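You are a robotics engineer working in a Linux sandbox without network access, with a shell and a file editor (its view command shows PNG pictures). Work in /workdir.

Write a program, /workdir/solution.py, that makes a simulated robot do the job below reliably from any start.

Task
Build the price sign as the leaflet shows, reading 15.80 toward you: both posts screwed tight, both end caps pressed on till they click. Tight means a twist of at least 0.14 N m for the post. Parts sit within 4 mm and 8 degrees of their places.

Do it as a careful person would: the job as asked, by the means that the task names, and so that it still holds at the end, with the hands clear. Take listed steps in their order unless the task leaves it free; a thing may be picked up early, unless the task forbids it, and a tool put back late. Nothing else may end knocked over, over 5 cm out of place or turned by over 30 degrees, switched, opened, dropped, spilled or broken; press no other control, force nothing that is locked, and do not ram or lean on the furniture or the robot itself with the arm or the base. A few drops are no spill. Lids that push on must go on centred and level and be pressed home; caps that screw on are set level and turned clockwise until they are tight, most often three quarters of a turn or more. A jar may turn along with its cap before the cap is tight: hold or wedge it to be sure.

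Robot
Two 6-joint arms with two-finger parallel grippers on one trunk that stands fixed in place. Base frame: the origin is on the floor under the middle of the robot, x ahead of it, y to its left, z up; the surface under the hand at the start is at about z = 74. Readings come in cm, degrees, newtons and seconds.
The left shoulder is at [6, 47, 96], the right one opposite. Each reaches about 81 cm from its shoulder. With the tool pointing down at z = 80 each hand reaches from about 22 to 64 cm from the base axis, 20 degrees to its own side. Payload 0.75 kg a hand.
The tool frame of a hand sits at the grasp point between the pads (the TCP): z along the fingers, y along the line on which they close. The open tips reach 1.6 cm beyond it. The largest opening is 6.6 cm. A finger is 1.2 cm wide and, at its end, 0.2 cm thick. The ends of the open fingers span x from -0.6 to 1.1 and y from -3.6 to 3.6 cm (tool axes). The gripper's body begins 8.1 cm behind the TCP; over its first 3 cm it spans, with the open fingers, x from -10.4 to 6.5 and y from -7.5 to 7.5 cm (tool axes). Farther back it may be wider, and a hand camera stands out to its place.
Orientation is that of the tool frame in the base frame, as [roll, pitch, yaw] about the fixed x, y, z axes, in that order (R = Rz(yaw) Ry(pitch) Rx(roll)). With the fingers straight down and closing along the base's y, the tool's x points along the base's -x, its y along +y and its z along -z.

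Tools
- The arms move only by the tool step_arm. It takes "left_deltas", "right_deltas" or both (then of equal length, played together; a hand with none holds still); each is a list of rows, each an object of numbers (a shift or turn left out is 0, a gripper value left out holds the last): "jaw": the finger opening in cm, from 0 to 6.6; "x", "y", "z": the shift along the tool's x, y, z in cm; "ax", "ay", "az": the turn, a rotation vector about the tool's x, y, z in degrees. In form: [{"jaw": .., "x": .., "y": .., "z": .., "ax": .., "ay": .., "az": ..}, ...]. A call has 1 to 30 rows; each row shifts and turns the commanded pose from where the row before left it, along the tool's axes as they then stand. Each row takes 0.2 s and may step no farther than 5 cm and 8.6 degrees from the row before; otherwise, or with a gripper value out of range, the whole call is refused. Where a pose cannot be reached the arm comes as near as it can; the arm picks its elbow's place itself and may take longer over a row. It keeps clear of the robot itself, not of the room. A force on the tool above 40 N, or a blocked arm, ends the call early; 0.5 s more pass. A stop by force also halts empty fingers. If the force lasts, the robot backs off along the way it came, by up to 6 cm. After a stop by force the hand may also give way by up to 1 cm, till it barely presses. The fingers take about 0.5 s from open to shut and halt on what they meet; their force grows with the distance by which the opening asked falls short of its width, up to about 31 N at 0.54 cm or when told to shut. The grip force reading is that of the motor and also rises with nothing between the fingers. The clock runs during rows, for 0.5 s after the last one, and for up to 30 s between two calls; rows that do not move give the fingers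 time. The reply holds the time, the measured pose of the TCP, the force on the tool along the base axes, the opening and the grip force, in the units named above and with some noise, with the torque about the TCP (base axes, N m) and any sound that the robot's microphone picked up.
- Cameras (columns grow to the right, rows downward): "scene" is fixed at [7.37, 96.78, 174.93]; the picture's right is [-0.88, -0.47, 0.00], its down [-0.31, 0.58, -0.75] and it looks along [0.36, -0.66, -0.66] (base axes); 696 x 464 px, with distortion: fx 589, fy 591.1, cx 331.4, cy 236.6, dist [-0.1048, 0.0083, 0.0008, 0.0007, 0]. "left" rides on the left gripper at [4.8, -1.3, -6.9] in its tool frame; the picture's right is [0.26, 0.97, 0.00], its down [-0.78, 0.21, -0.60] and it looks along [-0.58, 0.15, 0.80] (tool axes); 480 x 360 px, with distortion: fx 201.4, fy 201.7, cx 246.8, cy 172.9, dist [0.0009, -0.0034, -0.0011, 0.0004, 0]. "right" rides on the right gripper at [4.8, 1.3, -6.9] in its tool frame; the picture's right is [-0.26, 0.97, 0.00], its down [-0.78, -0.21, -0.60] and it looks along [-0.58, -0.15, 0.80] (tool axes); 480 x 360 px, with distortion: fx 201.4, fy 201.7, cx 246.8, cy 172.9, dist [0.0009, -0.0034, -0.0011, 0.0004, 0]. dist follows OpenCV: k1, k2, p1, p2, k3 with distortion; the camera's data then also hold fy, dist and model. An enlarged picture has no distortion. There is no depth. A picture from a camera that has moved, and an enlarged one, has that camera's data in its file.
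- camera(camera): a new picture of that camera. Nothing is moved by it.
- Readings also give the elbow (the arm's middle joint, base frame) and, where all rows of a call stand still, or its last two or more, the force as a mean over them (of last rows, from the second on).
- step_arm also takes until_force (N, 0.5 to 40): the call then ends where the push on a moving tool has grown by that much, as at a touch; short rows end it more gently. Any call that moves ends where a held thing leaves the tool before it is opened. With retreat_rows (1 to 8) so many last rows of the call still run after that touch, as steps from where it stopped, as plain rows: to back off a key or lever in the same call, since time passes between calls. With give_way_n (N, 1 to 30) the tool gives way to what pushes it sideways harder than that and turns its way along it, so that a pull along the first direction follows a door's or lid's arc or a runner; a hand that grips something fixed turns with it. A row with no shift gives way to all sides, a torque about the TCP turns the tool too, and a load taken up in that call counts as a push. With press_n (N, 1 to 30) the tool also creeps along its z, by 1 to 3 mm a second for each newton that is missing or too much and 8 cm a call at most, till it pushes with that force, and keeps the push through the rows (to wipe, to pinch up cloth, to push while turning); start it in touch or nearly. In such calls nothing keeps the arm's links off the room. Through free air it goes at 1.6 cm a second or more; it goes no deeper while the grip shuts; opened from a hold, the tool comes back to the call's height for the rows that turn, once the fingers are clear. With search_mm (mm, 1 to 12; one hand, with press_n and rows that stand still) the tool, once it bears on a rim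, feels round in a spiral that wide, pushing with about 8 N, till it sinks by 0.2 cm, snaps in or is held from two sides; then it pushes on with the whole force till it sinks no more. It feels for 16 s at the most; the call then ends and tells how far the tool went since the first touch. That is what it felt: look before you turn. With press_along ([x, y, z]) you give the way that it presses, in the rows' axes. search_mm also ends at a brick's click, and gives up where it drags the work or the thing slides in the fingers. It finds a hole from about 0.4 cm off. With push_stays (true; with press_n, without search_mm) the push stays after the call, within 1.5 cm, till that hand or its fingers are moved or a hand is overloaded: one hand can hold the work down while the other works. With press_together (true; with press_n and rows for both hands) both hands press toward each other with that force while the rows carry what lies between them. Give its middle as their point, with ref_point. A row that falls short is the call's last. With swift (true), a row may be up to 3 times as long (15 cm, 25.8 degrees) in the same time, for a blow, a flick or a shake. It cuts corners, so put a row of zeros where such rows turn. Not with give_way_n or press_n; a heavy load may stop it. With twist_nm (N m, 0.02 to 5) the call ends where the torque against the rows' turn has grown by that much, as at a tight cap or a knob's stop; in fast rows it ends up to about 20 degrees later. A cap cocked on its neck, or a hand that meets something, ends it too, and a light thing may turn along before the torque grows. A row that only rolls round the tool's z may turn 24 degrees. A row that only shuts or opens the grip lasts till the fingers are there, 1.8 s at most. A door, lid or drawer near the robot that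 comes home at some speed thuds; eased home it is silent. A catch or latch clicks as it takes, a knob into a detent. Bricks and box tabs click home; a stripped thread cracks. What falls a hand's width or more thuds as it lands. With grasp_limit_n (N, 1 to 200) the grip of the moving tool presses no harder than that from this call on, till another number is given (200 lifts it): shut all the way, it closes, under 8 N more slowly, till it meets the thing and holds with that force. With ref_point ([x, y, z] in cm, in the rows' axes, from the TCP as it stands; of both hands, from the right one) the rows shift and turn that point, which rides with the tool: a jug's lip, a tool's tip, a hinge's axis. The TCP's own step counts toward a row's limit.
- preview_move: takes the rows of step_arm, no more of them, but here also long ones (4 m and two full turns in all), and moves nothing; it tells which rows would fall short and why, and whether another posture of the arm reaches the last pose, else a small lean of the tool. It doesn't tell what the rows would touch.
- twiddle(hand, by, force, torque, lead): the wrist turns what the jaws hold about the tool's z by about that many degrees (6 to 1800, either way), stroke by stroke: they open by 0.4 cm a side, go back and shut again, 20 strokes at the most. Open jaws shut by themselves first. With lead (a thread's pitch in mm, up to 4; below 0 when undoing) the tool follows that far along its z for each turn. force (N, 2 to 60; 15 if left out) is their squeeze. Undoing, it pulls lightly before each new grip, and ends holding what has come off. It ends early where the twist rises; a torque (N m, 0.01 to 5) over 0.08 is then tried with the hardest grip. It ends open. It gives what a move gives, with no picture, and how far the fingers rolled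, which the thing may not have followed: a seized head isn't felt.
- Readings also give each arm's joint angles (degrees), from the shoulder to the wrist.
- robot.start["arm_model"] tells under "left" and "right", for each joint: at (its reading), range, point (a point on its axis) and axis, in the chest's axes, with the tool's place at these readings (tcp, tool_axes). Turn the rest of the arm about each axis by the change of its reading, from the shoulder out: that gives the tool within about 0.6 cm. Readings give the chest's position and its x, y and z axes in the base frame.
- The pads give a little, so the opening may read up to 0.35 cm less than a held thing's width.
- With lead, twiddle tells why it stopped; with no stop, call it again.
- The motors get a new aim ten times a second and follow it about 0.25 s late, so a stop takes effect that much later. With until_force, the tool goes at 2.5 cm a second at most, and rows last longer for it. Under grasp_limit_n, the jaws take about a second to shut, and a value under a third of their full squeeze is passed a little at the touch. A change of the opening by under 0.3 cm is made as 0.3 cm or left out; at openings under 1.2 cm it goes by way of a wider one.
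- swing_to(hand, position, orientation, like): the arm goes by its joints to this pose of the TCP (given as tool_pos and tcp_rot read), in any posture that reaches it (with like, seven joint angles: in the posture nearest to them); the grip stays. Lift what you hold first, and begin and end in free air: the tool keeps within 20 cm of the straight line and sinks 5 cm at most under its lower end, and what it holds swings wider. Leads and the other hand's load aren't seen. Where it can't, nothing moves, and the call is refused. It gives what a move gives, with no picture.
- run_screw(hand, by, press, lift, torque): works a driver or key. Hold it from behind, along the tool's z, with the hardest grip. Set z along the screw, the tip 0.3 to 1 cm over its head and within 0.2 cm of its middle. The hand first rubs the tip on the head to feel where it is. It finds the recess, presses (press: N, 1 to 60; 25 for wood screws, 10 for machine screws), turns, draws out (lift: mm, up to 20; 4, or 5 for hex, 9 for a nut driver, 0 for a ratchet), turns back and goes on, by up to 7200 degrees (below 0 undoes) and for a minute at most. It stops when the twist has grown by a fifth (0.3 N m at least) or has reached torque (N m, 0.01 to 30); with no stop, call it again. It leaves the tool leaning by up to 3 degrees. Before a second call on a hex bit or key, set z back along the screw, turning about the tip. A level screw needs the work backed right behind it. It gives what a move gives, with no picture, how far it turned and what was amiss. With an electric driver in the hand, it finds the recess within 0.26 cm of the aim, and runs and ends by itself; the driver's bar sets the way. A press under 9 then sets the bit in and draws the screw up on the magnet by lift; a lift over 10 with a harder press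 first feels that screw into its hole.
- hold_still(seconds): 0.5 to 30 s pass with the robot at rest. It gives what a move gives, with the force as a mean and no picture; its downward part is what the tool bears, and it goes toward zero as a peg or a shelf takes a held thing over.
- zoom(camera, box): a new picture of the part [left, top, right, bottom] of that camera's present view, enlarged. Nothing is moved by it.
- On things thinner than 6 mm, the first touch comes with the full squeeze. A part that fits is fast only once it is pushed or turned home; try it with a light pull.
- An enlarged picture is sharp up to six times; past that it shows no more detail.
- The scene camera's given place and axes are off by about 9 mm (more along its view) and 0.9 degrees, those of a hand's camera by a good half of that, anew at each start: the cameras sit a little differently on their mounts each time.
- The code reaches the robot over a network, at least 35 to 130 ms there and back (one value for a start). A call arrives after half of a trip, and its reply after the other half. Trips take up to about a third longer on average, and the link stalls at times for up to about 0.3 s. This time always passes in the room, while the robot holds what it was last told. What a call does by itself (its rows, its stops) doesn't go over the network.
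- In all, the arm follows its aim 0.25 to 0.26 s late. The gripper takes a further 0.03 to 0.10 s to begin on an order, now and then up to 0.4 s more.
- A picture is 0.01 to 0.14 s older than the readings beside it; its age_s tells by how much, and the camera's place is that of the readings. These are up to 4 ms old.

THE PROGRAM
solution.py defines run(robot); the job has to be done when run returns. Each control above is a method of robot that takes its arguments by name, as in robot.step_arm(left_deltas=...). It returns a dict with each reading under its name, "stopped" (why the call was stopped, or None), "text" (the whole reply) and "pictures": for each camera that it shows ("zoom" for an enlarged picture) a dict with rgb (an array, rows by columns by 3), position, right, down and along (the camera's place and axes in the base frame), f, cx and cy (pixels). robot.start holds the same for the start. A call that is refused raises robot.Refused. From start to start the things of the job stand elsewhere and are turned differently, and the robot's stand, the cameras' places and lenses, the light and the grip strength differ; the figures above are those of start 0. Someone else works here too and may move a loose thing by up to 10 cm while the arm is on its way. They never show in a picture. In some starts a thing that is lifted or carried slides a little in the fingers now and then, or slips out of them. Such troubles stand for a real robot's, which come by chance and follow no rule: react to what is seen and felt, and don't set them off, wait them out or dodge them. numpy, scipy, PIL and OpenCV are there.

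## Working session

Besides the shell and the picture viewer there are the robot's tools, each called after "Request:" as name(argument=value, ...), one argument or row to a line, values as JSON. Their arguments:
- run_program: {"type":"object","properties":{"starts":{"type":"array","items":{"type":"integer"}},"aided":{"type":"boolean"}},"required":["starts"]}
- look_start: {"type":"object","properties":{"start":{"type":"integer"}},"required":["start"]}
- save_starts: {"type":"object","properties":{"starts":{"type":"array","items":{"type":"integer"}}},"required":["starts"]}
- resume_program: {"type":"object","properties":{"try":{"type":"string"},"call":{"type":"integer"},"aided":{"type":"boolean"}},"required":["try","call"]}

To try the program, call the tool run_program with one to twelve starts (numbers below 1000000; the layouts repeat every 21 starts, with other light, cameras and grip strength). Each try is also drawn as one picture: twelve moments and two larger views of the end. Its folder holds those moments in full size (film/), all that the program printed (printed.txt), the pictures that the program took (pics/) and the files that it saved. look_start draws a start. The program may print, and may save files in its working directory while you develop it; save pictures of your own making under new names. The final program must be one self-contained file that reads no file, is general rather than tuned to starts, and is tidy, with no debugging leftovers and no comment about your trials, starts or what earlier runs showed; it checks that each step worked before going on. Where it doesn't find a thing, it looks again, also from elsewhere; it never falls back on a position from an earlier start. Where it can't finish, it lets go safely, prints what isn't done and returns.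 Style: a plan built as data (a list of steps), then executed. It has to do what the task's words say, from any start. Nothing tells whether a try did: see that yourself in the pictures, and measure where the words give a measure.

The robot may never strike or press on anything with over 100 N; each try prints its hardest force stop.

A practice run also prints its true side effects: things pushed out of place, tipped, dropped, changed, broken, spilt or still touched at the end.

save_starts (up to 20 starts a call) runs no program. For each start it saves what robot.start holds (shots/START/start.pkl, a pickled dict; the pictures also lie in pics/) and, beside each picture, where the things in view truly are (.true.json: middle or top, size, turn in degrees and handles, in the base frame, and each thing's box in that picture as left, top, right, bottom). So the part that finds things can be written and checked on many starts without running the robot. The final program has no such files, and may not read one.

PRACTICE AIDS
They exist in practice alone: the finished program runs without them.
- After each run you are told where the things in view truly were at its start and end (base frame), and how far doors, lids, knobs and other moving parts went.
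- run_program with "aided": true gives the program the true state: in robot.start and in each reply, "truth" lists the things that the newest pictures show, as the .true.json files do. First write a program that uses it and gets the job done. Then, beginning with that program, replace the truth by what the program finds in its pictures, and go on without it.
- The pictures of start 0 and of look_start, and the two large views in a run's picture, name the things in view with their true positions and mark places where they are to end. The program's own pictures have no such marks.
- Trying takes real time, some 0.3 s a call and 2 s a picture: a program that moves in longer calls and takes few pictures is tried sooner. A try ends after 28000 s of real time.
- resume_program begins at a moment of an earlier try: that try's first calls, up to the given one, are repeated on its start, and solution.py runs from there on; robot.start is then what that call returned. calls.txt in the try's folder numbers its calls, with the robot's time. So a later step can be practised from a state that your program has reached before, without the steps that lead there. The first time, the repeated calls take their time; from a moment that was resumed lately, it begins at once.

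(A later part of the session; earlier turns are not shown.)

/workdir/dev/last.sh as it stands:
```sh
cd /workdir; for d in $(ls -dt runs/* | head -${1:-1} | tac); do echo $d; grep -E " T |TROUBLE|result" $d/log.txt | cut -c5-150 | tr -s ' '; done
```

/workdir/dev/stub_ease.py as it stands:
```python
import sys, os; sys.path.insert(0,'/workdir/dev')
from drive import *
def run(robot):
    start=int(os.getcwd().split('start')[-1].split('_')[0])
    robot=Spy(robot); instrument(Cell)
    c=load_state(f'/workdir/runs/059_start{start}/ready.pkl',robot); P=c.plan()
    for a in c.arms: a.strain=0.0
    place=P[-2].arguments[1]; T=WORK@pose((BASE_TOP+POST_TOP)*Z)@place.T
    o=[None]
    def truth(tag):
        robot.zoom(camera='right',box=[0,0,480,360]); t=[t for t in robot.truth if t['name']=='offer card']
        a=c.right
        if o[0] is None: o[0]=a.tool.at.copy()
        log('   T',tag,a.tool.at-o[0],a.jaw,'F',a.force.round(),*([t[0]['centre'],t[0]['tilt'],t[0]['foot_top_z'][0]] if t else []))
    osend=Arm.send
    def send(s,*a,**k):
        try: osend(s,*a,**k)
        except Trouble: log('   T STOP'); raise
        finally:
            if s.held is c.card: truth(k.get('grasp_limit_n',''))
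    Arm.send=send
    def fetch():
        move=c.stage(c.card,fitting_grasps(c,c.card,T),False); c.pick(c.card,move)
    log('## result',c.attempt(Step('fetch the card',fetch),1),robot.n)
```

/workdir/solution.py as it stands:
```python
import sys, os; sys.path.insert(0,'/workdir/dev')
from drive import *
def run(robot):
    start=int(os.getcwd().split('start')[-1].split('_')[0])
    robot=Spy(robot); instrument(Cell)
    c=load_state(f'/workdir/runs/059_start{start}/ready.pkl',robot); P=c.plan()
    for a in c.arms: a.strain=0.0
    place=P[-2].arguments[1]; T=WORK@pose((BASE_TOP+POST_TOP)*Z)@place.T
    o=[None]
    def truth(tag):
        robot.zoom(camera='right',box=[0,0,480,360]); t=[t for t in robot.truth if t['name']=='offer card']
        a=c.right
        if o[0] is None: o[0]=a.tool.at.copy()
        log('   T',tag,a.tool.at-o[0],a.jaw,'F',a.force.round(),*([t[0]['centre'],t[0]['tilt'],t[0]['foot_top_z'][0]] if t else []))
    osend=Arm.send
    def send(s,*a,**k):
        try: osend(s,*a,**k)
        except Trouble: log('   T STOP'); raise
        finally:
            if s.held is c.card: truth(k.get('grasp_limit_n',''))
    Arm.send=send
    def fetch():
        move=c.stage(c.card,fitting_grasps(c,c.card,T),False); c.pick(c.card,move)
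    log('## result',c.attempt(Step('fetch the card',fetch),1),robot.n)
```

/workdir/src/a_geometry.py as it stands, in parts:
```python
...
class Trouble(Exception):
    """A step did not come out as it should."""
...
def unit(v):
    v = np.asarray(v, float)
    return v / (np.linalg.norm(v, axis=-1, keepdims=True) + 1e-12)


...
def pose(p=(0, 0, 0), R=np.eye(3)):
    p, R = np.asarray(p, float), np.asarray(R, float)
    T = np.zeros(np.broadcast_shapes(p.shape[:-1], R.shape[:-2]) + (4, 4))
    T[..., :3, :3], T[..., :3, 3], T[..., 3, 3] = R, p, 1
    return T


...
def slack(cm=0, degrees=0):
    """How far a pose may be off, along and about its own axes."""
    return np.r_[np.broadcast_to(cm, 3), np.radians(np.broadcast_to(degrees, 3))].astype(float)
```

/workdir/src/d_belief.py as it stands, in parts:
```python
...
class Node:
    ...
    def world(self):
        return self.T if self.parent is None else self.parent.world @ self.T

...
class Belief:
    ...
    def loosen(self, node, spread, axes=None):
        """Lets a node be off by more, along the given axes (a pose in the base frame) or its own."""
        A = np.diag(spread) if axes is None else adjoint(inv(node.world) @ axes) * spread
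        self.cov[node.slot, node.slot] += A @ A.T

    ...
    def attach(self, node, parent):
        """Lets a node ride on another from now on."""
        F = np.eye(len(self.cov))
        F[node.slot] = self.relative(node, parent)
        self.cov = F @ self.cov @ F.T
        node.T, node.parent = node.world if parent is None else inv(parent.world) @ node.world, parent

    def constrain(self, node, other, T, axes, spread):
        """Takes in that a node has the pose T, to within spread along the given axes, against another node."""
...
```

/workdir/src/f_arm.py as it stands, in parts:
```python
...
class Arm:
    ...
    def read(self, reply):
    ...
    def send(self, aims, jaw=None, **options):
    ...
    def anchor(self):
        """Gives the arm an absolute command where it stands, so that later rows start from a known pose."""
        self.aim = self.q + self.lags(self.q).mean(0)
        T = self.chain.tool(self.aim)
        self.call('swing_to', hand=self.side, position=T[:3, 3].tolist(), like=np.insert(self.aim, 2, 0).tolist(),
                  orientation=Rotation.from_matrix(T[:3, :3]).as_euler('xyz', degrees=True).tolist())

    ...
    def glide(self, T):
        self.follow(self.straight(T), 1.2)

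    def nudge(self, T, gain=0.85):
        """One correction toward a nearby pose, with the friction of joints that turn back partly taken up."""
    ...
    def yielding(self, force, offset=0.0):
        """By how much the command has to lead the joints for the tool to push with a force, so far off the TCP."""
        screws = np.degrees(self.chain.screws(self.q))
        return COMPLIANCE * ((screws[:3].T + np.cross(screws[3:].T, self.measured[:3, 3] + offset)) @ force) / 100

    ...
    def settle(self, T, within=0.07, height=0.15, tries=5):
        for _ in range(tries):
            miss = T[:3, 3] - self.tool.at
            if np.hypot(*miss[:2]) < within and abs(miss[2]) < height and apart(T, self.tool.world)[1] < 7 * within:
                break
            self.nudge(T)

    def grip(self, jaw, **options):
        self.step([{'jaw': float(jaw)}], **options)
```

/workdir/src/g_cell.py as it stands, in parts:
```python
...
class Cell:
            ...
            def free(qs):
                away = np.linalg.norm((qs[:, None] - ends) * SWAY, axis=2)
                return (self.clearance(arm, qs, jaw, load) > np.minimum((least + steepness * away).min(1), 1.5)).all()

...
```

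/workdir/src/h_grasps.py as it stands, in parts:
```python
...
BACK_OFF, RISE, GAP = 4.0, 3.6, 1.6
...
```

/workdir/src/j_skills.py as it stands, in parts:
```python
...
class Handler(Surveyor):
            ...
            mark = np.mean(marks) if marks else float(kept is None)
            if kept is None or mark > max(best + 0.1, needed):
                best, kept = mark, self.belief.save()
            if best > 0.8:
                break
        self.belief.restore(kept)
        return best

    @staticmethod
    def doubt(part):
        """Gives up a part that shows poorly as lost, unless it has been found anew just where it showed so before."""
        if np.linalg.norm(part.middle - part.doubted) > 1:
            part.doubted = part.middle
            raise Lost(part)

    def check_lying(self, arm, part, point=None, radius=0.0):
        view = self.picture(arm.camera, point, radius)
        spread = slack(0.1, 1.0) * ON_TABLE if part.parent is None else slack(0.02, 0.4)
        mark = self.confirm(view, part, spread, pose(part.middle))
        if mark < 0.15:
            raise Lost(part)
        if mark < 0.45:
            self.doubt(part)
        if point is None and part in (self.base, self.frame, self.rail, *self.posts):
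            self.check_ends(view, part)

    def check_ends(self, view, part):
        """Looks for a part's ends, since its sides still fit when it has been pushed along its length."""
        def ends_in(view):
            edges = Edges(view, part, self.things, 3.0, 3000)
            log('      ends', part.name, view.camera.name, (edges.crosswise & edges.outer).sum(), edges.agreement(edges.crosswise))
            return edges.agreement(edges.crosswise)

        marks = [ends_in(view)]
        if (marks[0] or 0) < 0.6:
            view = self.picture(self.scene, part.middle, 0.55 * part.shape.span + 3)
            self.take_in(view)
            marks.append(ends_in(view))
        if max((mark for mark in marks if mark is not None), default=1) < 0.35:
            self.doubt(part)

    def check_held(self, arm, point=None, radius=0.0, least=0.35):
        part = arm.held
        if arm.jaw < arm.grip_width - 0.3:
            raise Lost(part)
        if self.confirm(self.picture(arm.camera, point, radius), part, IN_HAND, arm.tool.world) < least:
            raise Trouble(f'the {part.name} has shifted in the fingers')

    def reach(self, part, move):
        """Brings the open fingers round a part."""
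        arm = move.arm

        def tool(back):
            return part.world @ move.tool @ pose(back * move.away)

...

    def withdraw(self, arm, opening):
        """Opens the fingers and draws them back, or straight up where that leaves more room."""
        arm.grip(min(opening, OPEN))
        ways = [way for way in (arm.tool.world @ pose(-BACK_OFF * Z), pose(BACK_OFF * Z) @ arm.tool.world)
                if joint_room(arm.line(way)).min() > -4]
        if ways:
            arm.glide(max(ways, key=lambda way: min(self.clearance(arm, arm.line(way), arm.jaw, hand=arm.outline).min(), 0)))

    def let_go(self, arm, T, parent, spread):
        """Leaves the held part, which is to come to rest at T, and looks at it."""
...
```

Request:
resume_program(
  try="059_start1022",
  call=149,
  aided=true,
)

```text
start 1022: the program ran to its end; ended at 253 s after 72 calls; force stops 6, the hardest at 40 N; side effects: ps card is still touched; picture: runs/069_start1022/film.png
truly, at the start (base frame, cm): sign frame middle [50.2, -22.9, 79.5], turned 94.0 degrees; figure one tile middle [56.5, 31.9, 77.6], turned -90.0 degrees; figure five tile middle [63.5, 42.7, 77.6], turned -90.0 degrees; point tile middle [56.5, 37.3, 77.6], turned -90.0 degrees; figure eight tile middle [56.5, 48.1, 77.6], turned -90.0 degrees; figure zero tile middle [63.5, 48.1, 77.6], turned -90.0 degrees; top rail middle [61.1, -22.7, 75.4], turned -88.0 degrees; offer card middle [69.0, -20.0, 78.1], turned -90.0 degrees; post middle [38.4, 42.7, 75.2], turned 50.0 degrees; post middle [48.5, 3.0, 75.2], turned 63.0 degrees; end cap middle [47.8, 17.0, 75.1], turned 159.0 degrees; end cap middle [55.8, 18.0, 75.1], turned 27.0 degrees; sign base middle [65.0, 10.0, 75.2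], turned -90.0 degrees; figure nine tile middle [63.5, 31.9, 77.6], turned -90.0 degrees; figure three tile middle [56.5, 42.7, 77.6], turned -90.0 degrees
truly, at the end (base frame, cm): sign frame middle [35.3, -37.1, 79.5], turned 91.0 degrees; figure one tile middle [56.5, 31.9, 77.6], turned -90.0 degrees; figure five tile middle [63.5, 42.7, 77.6], turned -90.0 degrees; point tile middle [56.5, 37.3, 77.6], turned -90.0 degrees; figure eight tile middle [56.5, 48.1, 77.6], turned -90.0 degrees; figure zero tile middle [63.5, 48.1, 77.6], turned -90.0 degrees; top rail middle [54.5, -39.6, 75.4], turned 107.0 degrees; offer card middle [69.3, -20.3, 81.6], turned -90.0 degrees; post middle [38.4, 42.7, 75.2], turned 50.0 degrees; post middle [48.5, 3.0, 75.2], turned 63.0 degrees; end cap middle [47.8, 17.0, 75.1], turned 159.0 degrees; end cap middle [55.8, 18.0, 75.1], turned 27.0 degrees; sign base middle [65.0, 10.0, 75.2], turned -90.0 degrees
```

Request:
resume_program(
  try="059_start344",
  call=134,
  aided=true,
)

```text
start 344: the program ran to its end; ended at 234 s after 56 calls; force stops 1, the hardest at 40 N; side effects: ps card is still touched; picture: runs/070_start344/film.png
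truly, at the start (base frame, cm): sign frame middle [54.6, -23.4, 79.5], turned -84.0 degrees; figure one tile middle [56.5, 31.9, 77.6], turned -90.0 degrees; figure five tile middle [63.5, 42.7, 77.6], turned -90.0 degrees; point tile middle [56.5, 37.3, 77.6], turned -90.0 degrees; figure eight tile middle [56.5, 48.1, 77.6], turned -90.0 degrees; figure zero tile middle [63.5, 48.1, 77.6], turned -90.0 degrees; top rail middle [62.6, -25.1, 75.4], turned -92.0 degrees; offer card middle [69.0, -20.0, 78.1], turned -90.0 degrees; post middle [47.2, 38.6, 75.2], turned -149.0 degrees; post middle [44.4, -11.3, 75.2], turned 47.0 degrees; end cap middle [50.2, 14.1, 75.1], turned 15.0 degrees; end cap middle [56.6, 4.3, 75.1], turned -163.0 degrees
truly, at the end (base frame, cm): sign frame middle [33.8, -40.7, 79.5], turned -65.0 degrees; figure one tile middle [56.5, 31.9, 77.6], turned -90.0 degrees; figure five tile middle [63.5, 42.7, 77.6], turned -90.0 degrees; point tile middle [56.5, 37.3, 77.6], turned -90.0 degrees; figure eight tile middle [56.5, 48.1, 77.6], turned -90.0 degrees; figure zero tile middle [63.5, 48.1, 77.6], turned -90.0 degrees; top rail middle [62.6, -25.1, 75.4], turned -92.0 degrees; offer card middle [68.8, -21.0, 81.5], turned -91.0 degrees; post middle [47.2, 38.6, 75.2], turned -149.0 degrees; post middle [44.4, -11.3, 75.2], turned 47.0 degrees; end cap middle [50.2, 14.1, 75.1], turned 15.0 degrees; end cap middle [56.6, 4.3, 75.1], turned -163.0 degrees; sign base middle [65.0, 10.0, 75.2], turned -90.0 degrees
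```

Request:
resume_program(
  try="059_start337",
  call=148,
  aided=true,
)

```text
start 337: the program ran to its end; ended at 256 s after 50 calls; force stops 0; side effects: ps card is still touched; picture: runs/071_start337/film.png
truly, at the start (base frame, cm): sign frame middle [48.8, -20.1, 79.5], turned -68.0 degrees; figure one tile middle [56.5, 31.9, 77.6], turned -90.0 degrees; figure five tile middle [63.5, 42.7, 77.6], turned -90.0 degrees; point tile middle [56.5, 37.3, 77.6], turned -90.0 degrees; figure eight tile middle [56.5, 48.1, 77.6], turned -90.0 degrees; figure zero tile middle [63.5, 48.1, 77.6], turned -90.0 degrees; top rail middle [60.2, -21.3, 75.4], turned -85.0 degrees; offer card middle [69.0, -20.0, 78.1], turned -90.0 degrees; post middle [46.2, 44.2, 75.2], turned -129.0 degrees; post middle [50.4, 2.4, 75.2], turned -15.0 degrees; end cap middle [48.1, 21.6, 75.1], turned -46.0 degrees; end cap middle [53.8, 16.1, 75.1], turned 63.0 degrees; sign base middle [65.0, 10.0, 75.2], turned -90.0 degrees; figure nine tile middle [63.5, 31.9, 77.6], turned -90.0 degrees
truly, at the end (base frame, cm): sign frame middle [33.1, -35.5, 79.5], turned 84.0 degrees; figure one tile middle [56.5, 31.9, 77.6], turned -90.0 degrees; figure five tile middle [63.5, 42.7, 77.6], turned -90.0 degrees; point tile middle [56.5, 37.3, 77.6], turned -90.0 degrees; figure eight tile middle [56.5, 48.1, 77.6], turned -90.0 degrees; figure zero tile middle [63.5, 48.1, 77.6], turned -90.0 degrees; top rail middle [51.9, -35.4, 75.4], turned -99.0 degrees; offer card middle [71.9, -20.3, 84.8], turned -89.0 degrees; post middle [46.2, 44.2, 75.2], turned -129.0 degrees; post middle [50.4, 2.4, 75.2], turned -15.0 degrees; end cap middle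 [48.1, 21.6, 75.1], turned -46.0 degrees; end cap middle [53.8, 16.1, 75.1], turned 63.0 degrees; sign base middle [65.0, 10.0, 75.2], turned -90.0 degrees
```

```bash
cd /workdir && sh dev/last.sh 3
```

```text
runs/069_start1022
 [0. 0. 0.] 1.38 F [31. 9. -1.] [69.0, -20.0, 78.2] 1 74.4
 [-0.08 0.01 -0.01] 1.35 F [31. 9. -3.] [69.0, -20.0, 78.2] 1 74.4
 [-0.17 0.04 0.03] 1.25 F [12. 4. -2.] [68.9, -20.0, 78.2] 2 74.4
 [-0.18 0.06 0.06] 1.25 F [23. 7. -3.] [68.9, -20.0, 78.2] 2 74.4
 [-0.19 0.1 0.08] 1.25 F [ 4. 1. -3.] [68.9, -19.9, 78.3] 2 74.5
 [-0.13 0.24 0.33] 1.3 F [26. 8. -9.] [68.9, -19.8, 78.4] 2 74.7
 [-0.09 0.18 0.53] 1.3 F [12. 5. -9.] [69.0, -19.9, 78.6] 1 74.8
 [-0.09 0.11 0.8 ] 1.27 F [ 2. 2. -8.] [69.0, -19.9, 78.7] 1 74.9
 [-0.07 -0.03 1.07] 1.25 F [28. 10. -9.] [69.0, -20.1, 78.9] 1 75.1
 [-0.17 -0.13 1.5 ] 1.2 F [32. 10. -6.] [69.0, -20.2, 79.2] 1 75.4
 200 [-0.29 -0.12 1.5 ] 1.04 F [ 7. 7. -6.] [68.9, -20.2, 79.1] 2 75.4
 [-0.21 -0.15 1.6 ] 1.04 F [ 16. 8. -10.] [68.9, -20.2, 79.2] 2 75.4
 STOP
 [-0.73 0.43 1.18] 0.86 F [-0. 1. -1.] [68.6, -19.7, 78.7] 6 74.7
 STOP
 [-0.78 0.39 1.23] 0.83 F [-15. -4. -2.] [68.6, -19.7, 78.8] 7 74.7
 STOP
 [-0.81 0.38 1.26] 0.83 F [-16. -4. -1.] [68.6, -19.7, 78.8] 7 74.8
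 [-0.85 0.4 1.3 ] 0.81 F [33. 12. -9.] [68.6, -19.7, 78.9] 7 74.8
 STOP
 [-0.88 0.36 1.35] 0.81 F [-15. -4. -2.] [68.6, -19.7, 78.9] 8 74.9
 [-0.95 0.36 1.4 ] 0.78 F [ 31. 12. -11.] [68.5, -19.7, 79.0] 8 74.9
 STOP
 [-0.99 0.3 1.44] 0.75 F [-16. -4. -1.] [68.5, -19.8, 79.0] 9 75.0
 [-1.07 0.32 1.49] 0.75 F [36. 12. -8.] [68.5, -19.8, 79.0] 9 75.0
 [-1.15 0.3 1.56] 0.73 F [ 14. 8. -12.] [68.4, -19.8, 79.1] 10 75.1
 STOP
 [-1.21 0.31 1.61] 0.7 F [-16. -4. -1.] [68.4, -19.8, 79.1] 11 75.2
 [-1.25 0.33 1.63] 0.7 F [34. 12. -8.] [68.3, -19.7, 79.2] 11 75.2
 [-1.3 0.3 1.67] 0.7 F [ 34. 14. -10.] [68.3, -19.8, 79.3] 13 75.2
 [-1.46 0.21 2.01] 0.65 F [10. 7. -9.] [68.2, -19.9, 79.6] 13 75.9
 [-0.48 -0.77 3.63] 0.39 F [13. 4. -6.] [69.8, -20.8, 81.4] 27 78.0
 [-0.86 -0.23 3.85] 0.39 F [-8. -2. -6.] [69.3, -20.3, 81.6] 26 78.1
esult True 221
runs/070_start344
 [0. 0. 0.] 1.21 F [ 8. 2. -7.] [68.8, -20.0, 78.2] 4 74.4
 [-0. 0. 0.01] 1.21 F [28. 9. -7.] [68.8, -20.0, 78.2] 4 74.4
 [-0.04 0.01 0.09] 1.19 F [-12. -2. -8.] [68.8, -20.0, 78.2] 4 74.4
 [-0.02 0.06 0.29] 1.15 F [-5. -1. -7.] [68.8, -19.9, 78.2] 4 74.5
 [0.11 0.13 0.57] 1.21 F [-10. -2. -6.] [68.9, -19.8, 78.4] 3 74.7
 [-0.07 0.15 0.43] 1.13 F [31. 11. -7.] [68.7, -19.8, 78.3] 5 74.5
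 [-0.08 0.13 0.44] 1.13 F [ 7. 4. -9.] [68.7, -19.8, 78.3] 5 74.5
 [ 0.04 -0.02 0.74] 1.15 F [ 1. 2. -7.] [68.8, -20.0, 78.5] 3 74.7
 [ 0.02 -0.06 0.75] 1.15 F [30. 10. -7.] [68.8, -20.0, 78.5] 4 74.7
 [-0.03 -0.08 0.79] 1.13 F [12. 6. -8.] [68.8, -20.0, 78.5] 4 74.8
 [-0.09 0.03 0.97] 1.12 F [31. 10. -8.] [68.8, -19.9, 78.7] 4 74.9
 [-0.4 0.15 1.16] 0.95 F [24. 7. -9.] [68.6, -19.8, 78.8] 7 74.9
 [-0.42 0.11 1.16] 0.95 F [ 1. 2. -9.] [68.6, -19.9, 78.7] 7 75.0
 [-0.42 0.19 1.35] 0.95 F [14. 6. -8.] [68.6, -19.8, 78.9] 7 75.1
 200 [-0.43 0.29 1.61] 0.92 F [-10. 1. -4.] [68.6, -19.8, 79.3] 9 75.1
 [-0.22 0.45 2.29] 0.97 F [-6. 0. -8.] [68.7, -19.9, 79.7] 5 75.8
 [-0.17 0.47 2.36] 0.94 F [ 1. 4. -13.] [68.7, -19.9, 79.7] 5 75.8
 [-0.16 0.47 2.38] 0.94 F [ 19. 9. -13.] [68.7, -19.9, 79.7] 5 75.8
 STOP
 [-1.03 1.5 2.05] 0.61 F [3. 4. 1.] [68.2, -19.2, 79.6] 14 75.8
 [-0.92 0.25 2.32] 0.38 F [29. 10. -6.] [68.8, -20.6, 80.1] 25 76.3
 [-0.91 -0. 2.72] 0.38 F [26. 9. -6.] [68.8, -20.8, 80.5] 25 76.8
 [-0.97 0.01 3.55] 0.38 F [ 8. 3. -6.] [68.6, -20.8, 81.2] 24 77.5
 [-0.93 -0.13 3.73] 0.38 F [-3. -0. -7.] [68.8, -21.0, 81.4] 25 77.7
esult True 190
runs/071_start337
 [0. 0. 0.] 1.29 F [25. 6. -0.] [68.8, -20.0, 78.2] 3 74.4
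 [-0.1 -0.01 0.01] 1.2 F [13. 3. 1.] [68.8, -20.0, 78.2] 4 74.4
 [-0.11 0.01 0.03] 1.2 F [-2. -1. -0.] [68.8, -20.0, 78.2] 4 74.4
 [-0.02 0.07 0.08] 1.26 F [-2. -0. 0.] [68.9, -20.0, 78.2] 3 74.4
 [0.13 0.15 0.33] 1.34 F [19. 6. -8.] [69.0, -19.8, 78.4] 2 74.5
 [0.11 0.14 0.35] 1.34 F [15. 6. -9.] [68.9, -19.8, 78.4] 2 74.6
 [0.07 0.15 0.41] 1.32 F [23. 8. -9.] [68.9, -19.9, 78.5] 2 74.6
 [ 0.01 -0.04 0.7 ] 1.26 F [ 7. 4. -10.] [68.9, -20.0, 78.6] 3 74.8
 [ 0.02 -0.12 0.85] 1.23 F [27. 8. -6.] [68.9, -20.1, 78.7] 3 74.9
 [-0.09 -0.03 1.09] 1.2 F [28. 7. -6.] [68.8, -20.0, 78.9] 3 75.0
 [-0.17 0. 1.12] 1.15 F [25. 6. -8.] [68.8, -20.0, 78.9] 4 75.0
 [-0.17 0.03 1.33] 1.12 F [24. 6. -8.] [68.8, -20.0, 79.0] 4 75.1
 [-0.3 0.02 1.63] 1.06 F [17. 4. -8.] [68.7, -20.0, 79.3] 5 75.3
 200 [-0.48 0.09 1.59] 0.95 F [11. 6. -4.] [68.7, -20.1, 79.2] 7 75.0
 [-0.27 0.18 2.19] 1.01 F [ 8. 5. -10.] [68.8, -19.7, 79.6] 4 75.7
 [-0.24 0.16 2.21] 1.01 F [ 15. 7. -13.] [68.8, -19.7, 79.6] 4 75.7
 [-0.23 0.16 2.24] 1.01 F [ 13. 6. -15.] [68.8, -19.7, 79.6] 4 75.8
 [-0.23 0.15 2.24] 1.01 F [ 9. 5. -16.] [68.8, -19.7, 79.6] 4 75.8
 [-0.21 0.18 2.38] 1.01 F [ 25. 9. -18.] [68.9, -19.7, 79.8] 6 76.0
 [ 1.49 -0.69 7.1 ] 0.39 F [ 0. 0. -8.] [71.9, -20.4, 84.7] 32 80.7
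esult True 198
```

```bash
cd /workdir && python3 - <<'E'
s=open('src/j_skills.py').read()
a=s.index('    @staticmethod\n    def ease_out'); b=s.index('    def withdraw')
new='''    @staticmethod
    def ease_out(arm):
        """Draws a part that is pinched askew out of its slot.

        Such a pinch pries the part's foot against the slot's wall. A firm grip would jam it there, and a light one
        would lose it as it swings free. So the grip is light until the part is nearly out, while the hand follows
        the lean that the slot allows it; the arm braces itself against the prying as the grip gets firm.
        """
        start, lean = arm.tool.world, arm.held.world[:3, 2] * (1, 1, 0)
        foot = (arm.held.at[2] - arm.tool.at[2]) * Z
        prying = 9 * np.clip((np.linalg.norm(lean) - 0.1) / 0.12, 0, 1)

        def risen():
            return arm.tool.at[2] - start[2, 3]

        def lift(height):
            with contextlib.suppress(Trouble):
                arm.nudge(pose(height * Z + 1.5 * np.clip(height - 0.55, 0.2, 1.9) * lean) @ start)
            log('      ease', arm.tool.at - start[:3, 3], arm.jaw, arm.force)

        for _ in range(25):
            if risen() > 1.3 and (arm.tool.at - start[:3, 3]) @ lean > 0.95 * lean @ lean - 0.02:
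                break
            lift(min(risen() + 0.3, 1.42))
        with contextlib.suppress(Trouble):
            arm.send([arm.aim + arm.yielding(-prying * unit(lean), foot)], 0, grasp_limit_n=200)
        arm.grip(0, grasp_limit_n=200)
        with contextlib.suppress(Trouble):
            arm.send([arm.aim + arm.yielding(prying * Z, foot)])
        for _ in range(25):
            if risen() > RISE:
                break
            lift(risen() + 0.8)
        if risen() < 2.5:
            raise Trouble(f'the {arm.held.name} sticks in its slot')

'''
open('src/j_skills.py','w').write(s[:a]+new+s[b:])
E
cat > dev/last.sh <<'E'
cd /workdir; for d in $(ls -dt runs/* | head -${1:-1} | tac); do echo $d light steps $(grep -E " T " $d/log.txt | sed '/T 200/,$d' | wc -l); grep -E " T |TROUBLE|result" $d/log.txt | grep -B1 -A${2:-9} "T 200" | cut -c5-150 | tr -s ' '; done
E
```

```text
(no output)
```

Request:
resume_program(
  try="059_start1022",
  call=149,
  aided=true,
)

```text
start 1022: the program ran to its end; ended at 235 s after 39 calls; force stops 0; side effects: ps card is still touched; picture: runs/072_start1022/film.png
truly, at the start (base frame, cm): sign frame middle [50.2, -22.9, 79.5], turned 94.0 degrees; figure one tile middle [56.5, 31.9, 77.6], turned -90.0 degrees; figure five tile middle [63.5, 42.7, 77.6], turned -90.0 degrees; point tile middle [56.5, 37.3, 77.6], turned -90.0 degrees; figure eight tile middle [56.5, 48.1, 77.6], turned -90.0 degrees; figure zero tile middle [63.5, 48.1, 77.6], turned -90.0 degrees; top rail middle [61.1, -22.7, 75.4], turned -88.0 degrees; offer card middle [69.0, -20.0, 78.1], turned -90.0 degrees; post middle [38.4, 42.7, 75.2], turned 50.0 degrees; post middle [48.5, 3.0, 75.2], turned 63.0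 degrees; end cap middle [47.8, 17.0, 75.1], turned 159.0 degrees; end cap middle [55.8, 18.0, 75.1], turned 27.0 degrees; sign base middle [65.0, 10.0, 75.2], turned -90.0 degrees; figure nine tile middle [63.5, 31.9, 77.6], turned -90.0 degrees; figure three tile middle [56.5, 42.7, 77.6], turned -90.0 degrees
truly, at the end (base frame, cm): sign frame middle [35.3, -37.1, 79.5], turned 91.0 degrees; figure one tile middle [56.5, 31.9, 77.6], turned -90.0 degrees; figure five tile middle [63.5, 42.7, 77.6], turned -90.0 degrees; point tile middle [56.5, 37.3, 77.6], turned -90.0 degrees; figure eight tile middle [56.5, 48.1, 77.6], turned -90.0 degrees; figure zero tile middle [63.5, 48.1, 77.6], turned -90.0 degrees; top rail middle [54.5, -39.6, 75.4], turned 107.0 degrees; offer card middle [69.0, -19.7, 82.2], turned -90.0 degrees; post middle [38.4, 42.7, 75.2], turned 50.0 degrees; post middle [48.5, 3.0, 75.2], turned 63.0 degrees; end cap middle [47.8, 17.0, 75.1], turned 159.0 degrees; end cap middle [55.8, 18.0, 75.1], turned 27.0 degrees; sign base middle [65.0, 10.0, 75.2], turned -90.0 degrees
```

Request:
resume_program(
  try="059_start344",
  call=134,
  aided=true,
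)

```text
start 344: the program ran to its end; ended at 259 s after 111 calls; force stops 1, the hardest at 40 N; side effects: ps card is still touched; picture: runs/073_start344/film.png
truly, at the start (base frame, cm): sign frame middle [54.6, -23.4, 79.5], turned -84.0 degrees; figure one tile middle [56.5, 31.9, 77.6], turned -90.0 degrees; figure five tile middle [63.5, 42.7, 77.6], turned -90.0 degrees; point tile middle [56.5, 37.3, 77.6], turned -90.0 degrees; figure eight tile middle [56.5, 48.1, 77.6], turned -90.0 degrees; figure zero tile middle [63.5, 48.1, 77.6], turned -90.0 degrees; top rail middle [62.6, -25.1, 75.4], turned -92.0 degrees; offer card middle [69.0, -20.0, 78.1], turned -90.0 degrees; post middle [47.2, 38.6, 75.2], turned -149.0 degrees; post middle [44.4, -11.3, 75.2], turned 47.0 degrees; end cap middle [50.2, 14.1, 75.1], turned 15.0 degrees; end cap middle [56.6, 4.3, 75.1], turned -163.0 degrees
truly, at the end (base frame, cm): sign frame middle [33.8, -40.7, 79.5], turned -65.0 degrees; figure one tile middle [56.5, 31.9, 77.6], turned -90.0 degrees; figure five tile middle [63.5, 42.7, 77.6], turned -90.0 degrees; point tile middle [56.5, 37.3, 77.6], turned -90.0 degrees; figure eight tile middle [56.5, 48.1, 77.6], turned -90.0 degrees; figure zero tile middle [63.5, 48.1, 77.6], turned -90.0 degrees; top rail middle [62.6, -25.1, 75.4], turned -92.0 degrees; offer card middle [68.6, -20.2, 79.1], turned -90.0 degrees; post middle [47.2, 38.6, 75.2], turned -149.0 degrees; post middle [44.4, -11.3, 75.2], turned 47.0 degrees; end cap middle [50.2, 14.1, 75.1], turned 15.0 degrees; end cap middle [56.6, 4.3, 75.1], turned -163.0 degrees; sign base middle [65.0, 10.0, 75.2], turned -90.0 degrees
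Trying to fetch the card: the card sticks in its slot
```

Request:
resume_program(
  try="059_start350",
  call=152,
  aided=true,
)

```text
start 350: the program ran to its end; ended at 244 s after 48 calls; force stops 0; side effects: ps card is still touched; picture: runs/074_start350/film.png
truly, at the start (base frame, cm): sign frame middle [50.2, -22.9, 79.5], turned 94.0 degrees; figure one tile middle [56.5, 31.9, 77.6], turned -90.0 degrees; figure five tile middle [63.5, 42.7, 77.6], turned -90.0 degrees; point tile middle [56.5, 37.3, 77.6], turned -90.0 degrees; figure eight tile middle [56.5, 48.1, 77.6], turned -90.0 degrees; figure zero tile middle [63.5, 48.1, 77.6], turned -90.0 degrees; top rail middle [61.1, -22.7, 75.4], turned -88.0 degrees; offer card middle [69.0, -20.0, 78.1], turned -90.0 degrees; post middle [38.4, 42.7, 75.2], turned 50.0 degrees; post middle [48.5, 3.0, 75.2], turned 64.0 degrees; end cap middle [47.8, 17.0, 75.1], turned 159.0 degrees; end cap middle [55.8, 18.0, 75.1], turned 27.0 degrees; sign base middle [65.0, 10.0, 75.2], turned -90.0 degrees; figure nine tile middle [63.5, 31.9, 77.6], turned -90.0 degrees
truly, at the end (base frame, cm): sign frame middle [36.7, -40.7, 79.5], turned -81.0 degrees; figure one tile middle [56.5, 31.9, 77.6], turned -90.0 degrees; figure five tile middle [63.5, 42.7, 77.6], turned -90.0 degrees; point tile middle [56.5, 37.3, 77.6], turned -90.0 degrees; figure eight tile middle [56.5, 48.1, 77.6], turned -90.0 degrees; figure zero tile middle [63.5, 48.1, 77.6], turned -90.0 degrees; top rail middle [50.7, -36.2, 75.4], turned -85.0 degrees; offer card middle [69.3, -20.4, 82.0], turned -91.0 degrees; post middle [38.4, 42.7, 75.2], turned 50.0 degrees; post middle [48.5,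 3.0, 75.2], turned 64.0 degrees; end cap middle [47.8, 17.0, 75.1], turned 159.0 degrees; end cap middle [55.8, 18.0, 75.1], turned 27.0 degrees; sign base middle [65.0, 10.0, 75.2], turned -90.0 degrees
```

Request:
resume_program(
  try="059_start1016",
  call=128,
  aided=true,
)

```text
start 1016: the program ran to its end; ended at 209 s after 54 calls; force stops 0; side effects: ps card is still touched; picture: runs/075_start1016/film.png
truly, at the start (base frame, cm): sign frame middle [54.6, -23.3, 79.5], turned -84.0 degrees; figure one tile middle [56.5, 31.9, 77.6], turned -90.0 degrees; figure five tile middle [63.5, 42.7, 77.6], turned -90.0 degrees; point tile middle [56.5, 37.3, 77.6], turned -90.0 degrees; figure eight tile middle [56.5, 48.1, 77.6], turned -90.0 degrees; figure zero tile middle [63.5, 48.1, 77.6], turned -90.0 degrees; top rail middle [62.6, -25.1, 75.4], turned -92.0 degrees; offer card middle [69.0, -20.0, 78.1], turned -90.0 degrees; post middle [47.2, 38.6, 75.2], turned -149.0 degrees; post middle [44.4, -11.3, 75.2], turned 47.0 degrees; end cap middle [50.2, 14.2, 75.1], turned 15.0 degrees; end cap middle [56.6, 4.3, 75.1], turned -163.0 degrees; sign base middle [65.0, 10.0, 75.2], turned -90.0 degrees; figure nine tile middle [63.5, 31.9, 77.6], turned -90.0 degrees
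truly, at the end (base frame, cm): sign frame middle [38.9, -44.3, 79.5], turned 126.0 degrees; figure one tile middle [56.5, 31.9, 77.6], turned -90.0 degrees; figure five tile middle [63.5, 42.7, 77.6], turned -90.0 degrees; point tile middle [56.5, 37.3, 77.6], turned -90.0 degrees; figure eight tile middle [56.5, 48.1, 77.6], turned -90.0 degrees; figure zero tile middle [63.5, 48.1, 77.6], turned -90.0 degrees; top rail middle [62.6, -25.1, 75.4], turned -92.0 degrees; offer card middle [71.0, -21.5, 82.3], turned -91.0 degrees; post middle [47.2, 38.6, 75.2], turned -149.0 degrees; post middle [44.4, -11.3, 75.2], turned 47.0 degrees; end cap middle [50.2, 14.2, 75.1], turned 15.0 degrees; end cap middle [56.6, 4.3, 75.1], turned -163.0 degrees; sign base middle [65.0, 10.0, 75.2], turned -90.0 degrees
```

```bash
cd /workdir && sh dev/last.sh 4
```

```text
runs/072_start1022 light steps 10
 [-0.48 0.13 1.53] 0.99 F [21. 6. -7.] [68.5, -19.8, 79.3] 9 75.2
 200 [-0.67 0.31 1.61] 0.86 F [ 9. 7. -6.] [68.4, -19.6, 79.6] 11 75.7
 [ 0.04 -0. 2.83] 0.42 F [14. 5. -8.] [70.7, -20.5, 81.9] 29 78.4
 [-0.71 -0.03 4.4 ] 0.39 F [12. 4. -6.] [69.0, -19.7, 82.2] 26 78.6
esult True 188
runs/073_start344 light steps 23
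 [-0.64 0.1 1.28] 0.95 F [12. 4. -4.] [68.7, -20.2, 78.5] 5 74.6
 200 [-0.68 0.07 1.26] 0.94 F [ 3. 5. -5.] [68.7, -20.1, 78.4] 6 74.4
 [-0.44 -0.05 1.46] 0.94 F [ 14. 7. -12.] [68.8, -20.1, 78.6] 4 74.3
 STOP
 [-0.73 -0.17 1.59] 0.83 F [-1. -1. -1.] [68.7, -20.2, 78.7] 6 74.3
 [-0.76 -0.18 1.62] 0.85 F [ 31. 10. -12.] [68.7, -20.2, 78.7] 7 74.3
 [-0.82 -0.34 1.79] 0.85 F [ 32. 10. -17.] [68.7, -20.3, 78.9] 8 74.3
 [-0.75 -0.4 1.83] 0.83 F [ 9. 2. -2.] [68.7, -20.3, 78.9] 8 74.3
 [-0.76 -0.4 1.84] 0.83 F [18. 3. -1.] [68.7, -20.3, 78.9] 8 74.3
 [-0.76 -0.39 1.85] 0.83 F [-5. -3. -2.] [68.7, -20.3, 78.9] 8 74.3
 [-0.76 -0.38 1.84] 0.83 F [28. 6. 0.] [68.7, -20.3, 78.9] 8 74.3
runs/074_start350 light steps 14
 [-0.37 0.11 1.32] 1.15 F [29. 11. -9.] [68.8, -19.9, 79.0] 4 75.2
 200 [-0.59 0.07 1.56] 0.98 F [-6. 2. -3.] [68.7, -20.0, 79.2] 7 75.3
 [-0.38 0.11 2.02] 0.98 F [ 3. 4. -10.] [68.8, -19.9, 79.4] 4 75.4
 [-1.4 0.59 2.09] 0.67 F [ 22. 10. -11.] [68.2, -19.5, 79.6] 14 75.7
 [-1.07 -0.07 3.01] 0.43 F [ 8. 3. -7.] [69.4, -20.6, 81.3] 27 77.8
 [-0.78 -0.22 4.37] 0.38 F [-1. -0. -7.] [69.3, -20.4, 82.0] 26 78.4
esult True 200
runs/075_start1016 light steps 17
 [-0.33 0.22 1.49] 1.15 F [26. 7. -8.] [68.7, -19.7, 79.3] 5 75.5
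 200 [-0.39 0.25 1.61] 1.06 F [ 2. 4. -4.] [68.7, -20.2, 79.4] 7 75.5
 [ 1.05 -0.67 4.18] 0.42 F [ 1. 0. -7.] [71.0, -21.5, 82.2] 29 78.8
esult True 182
```

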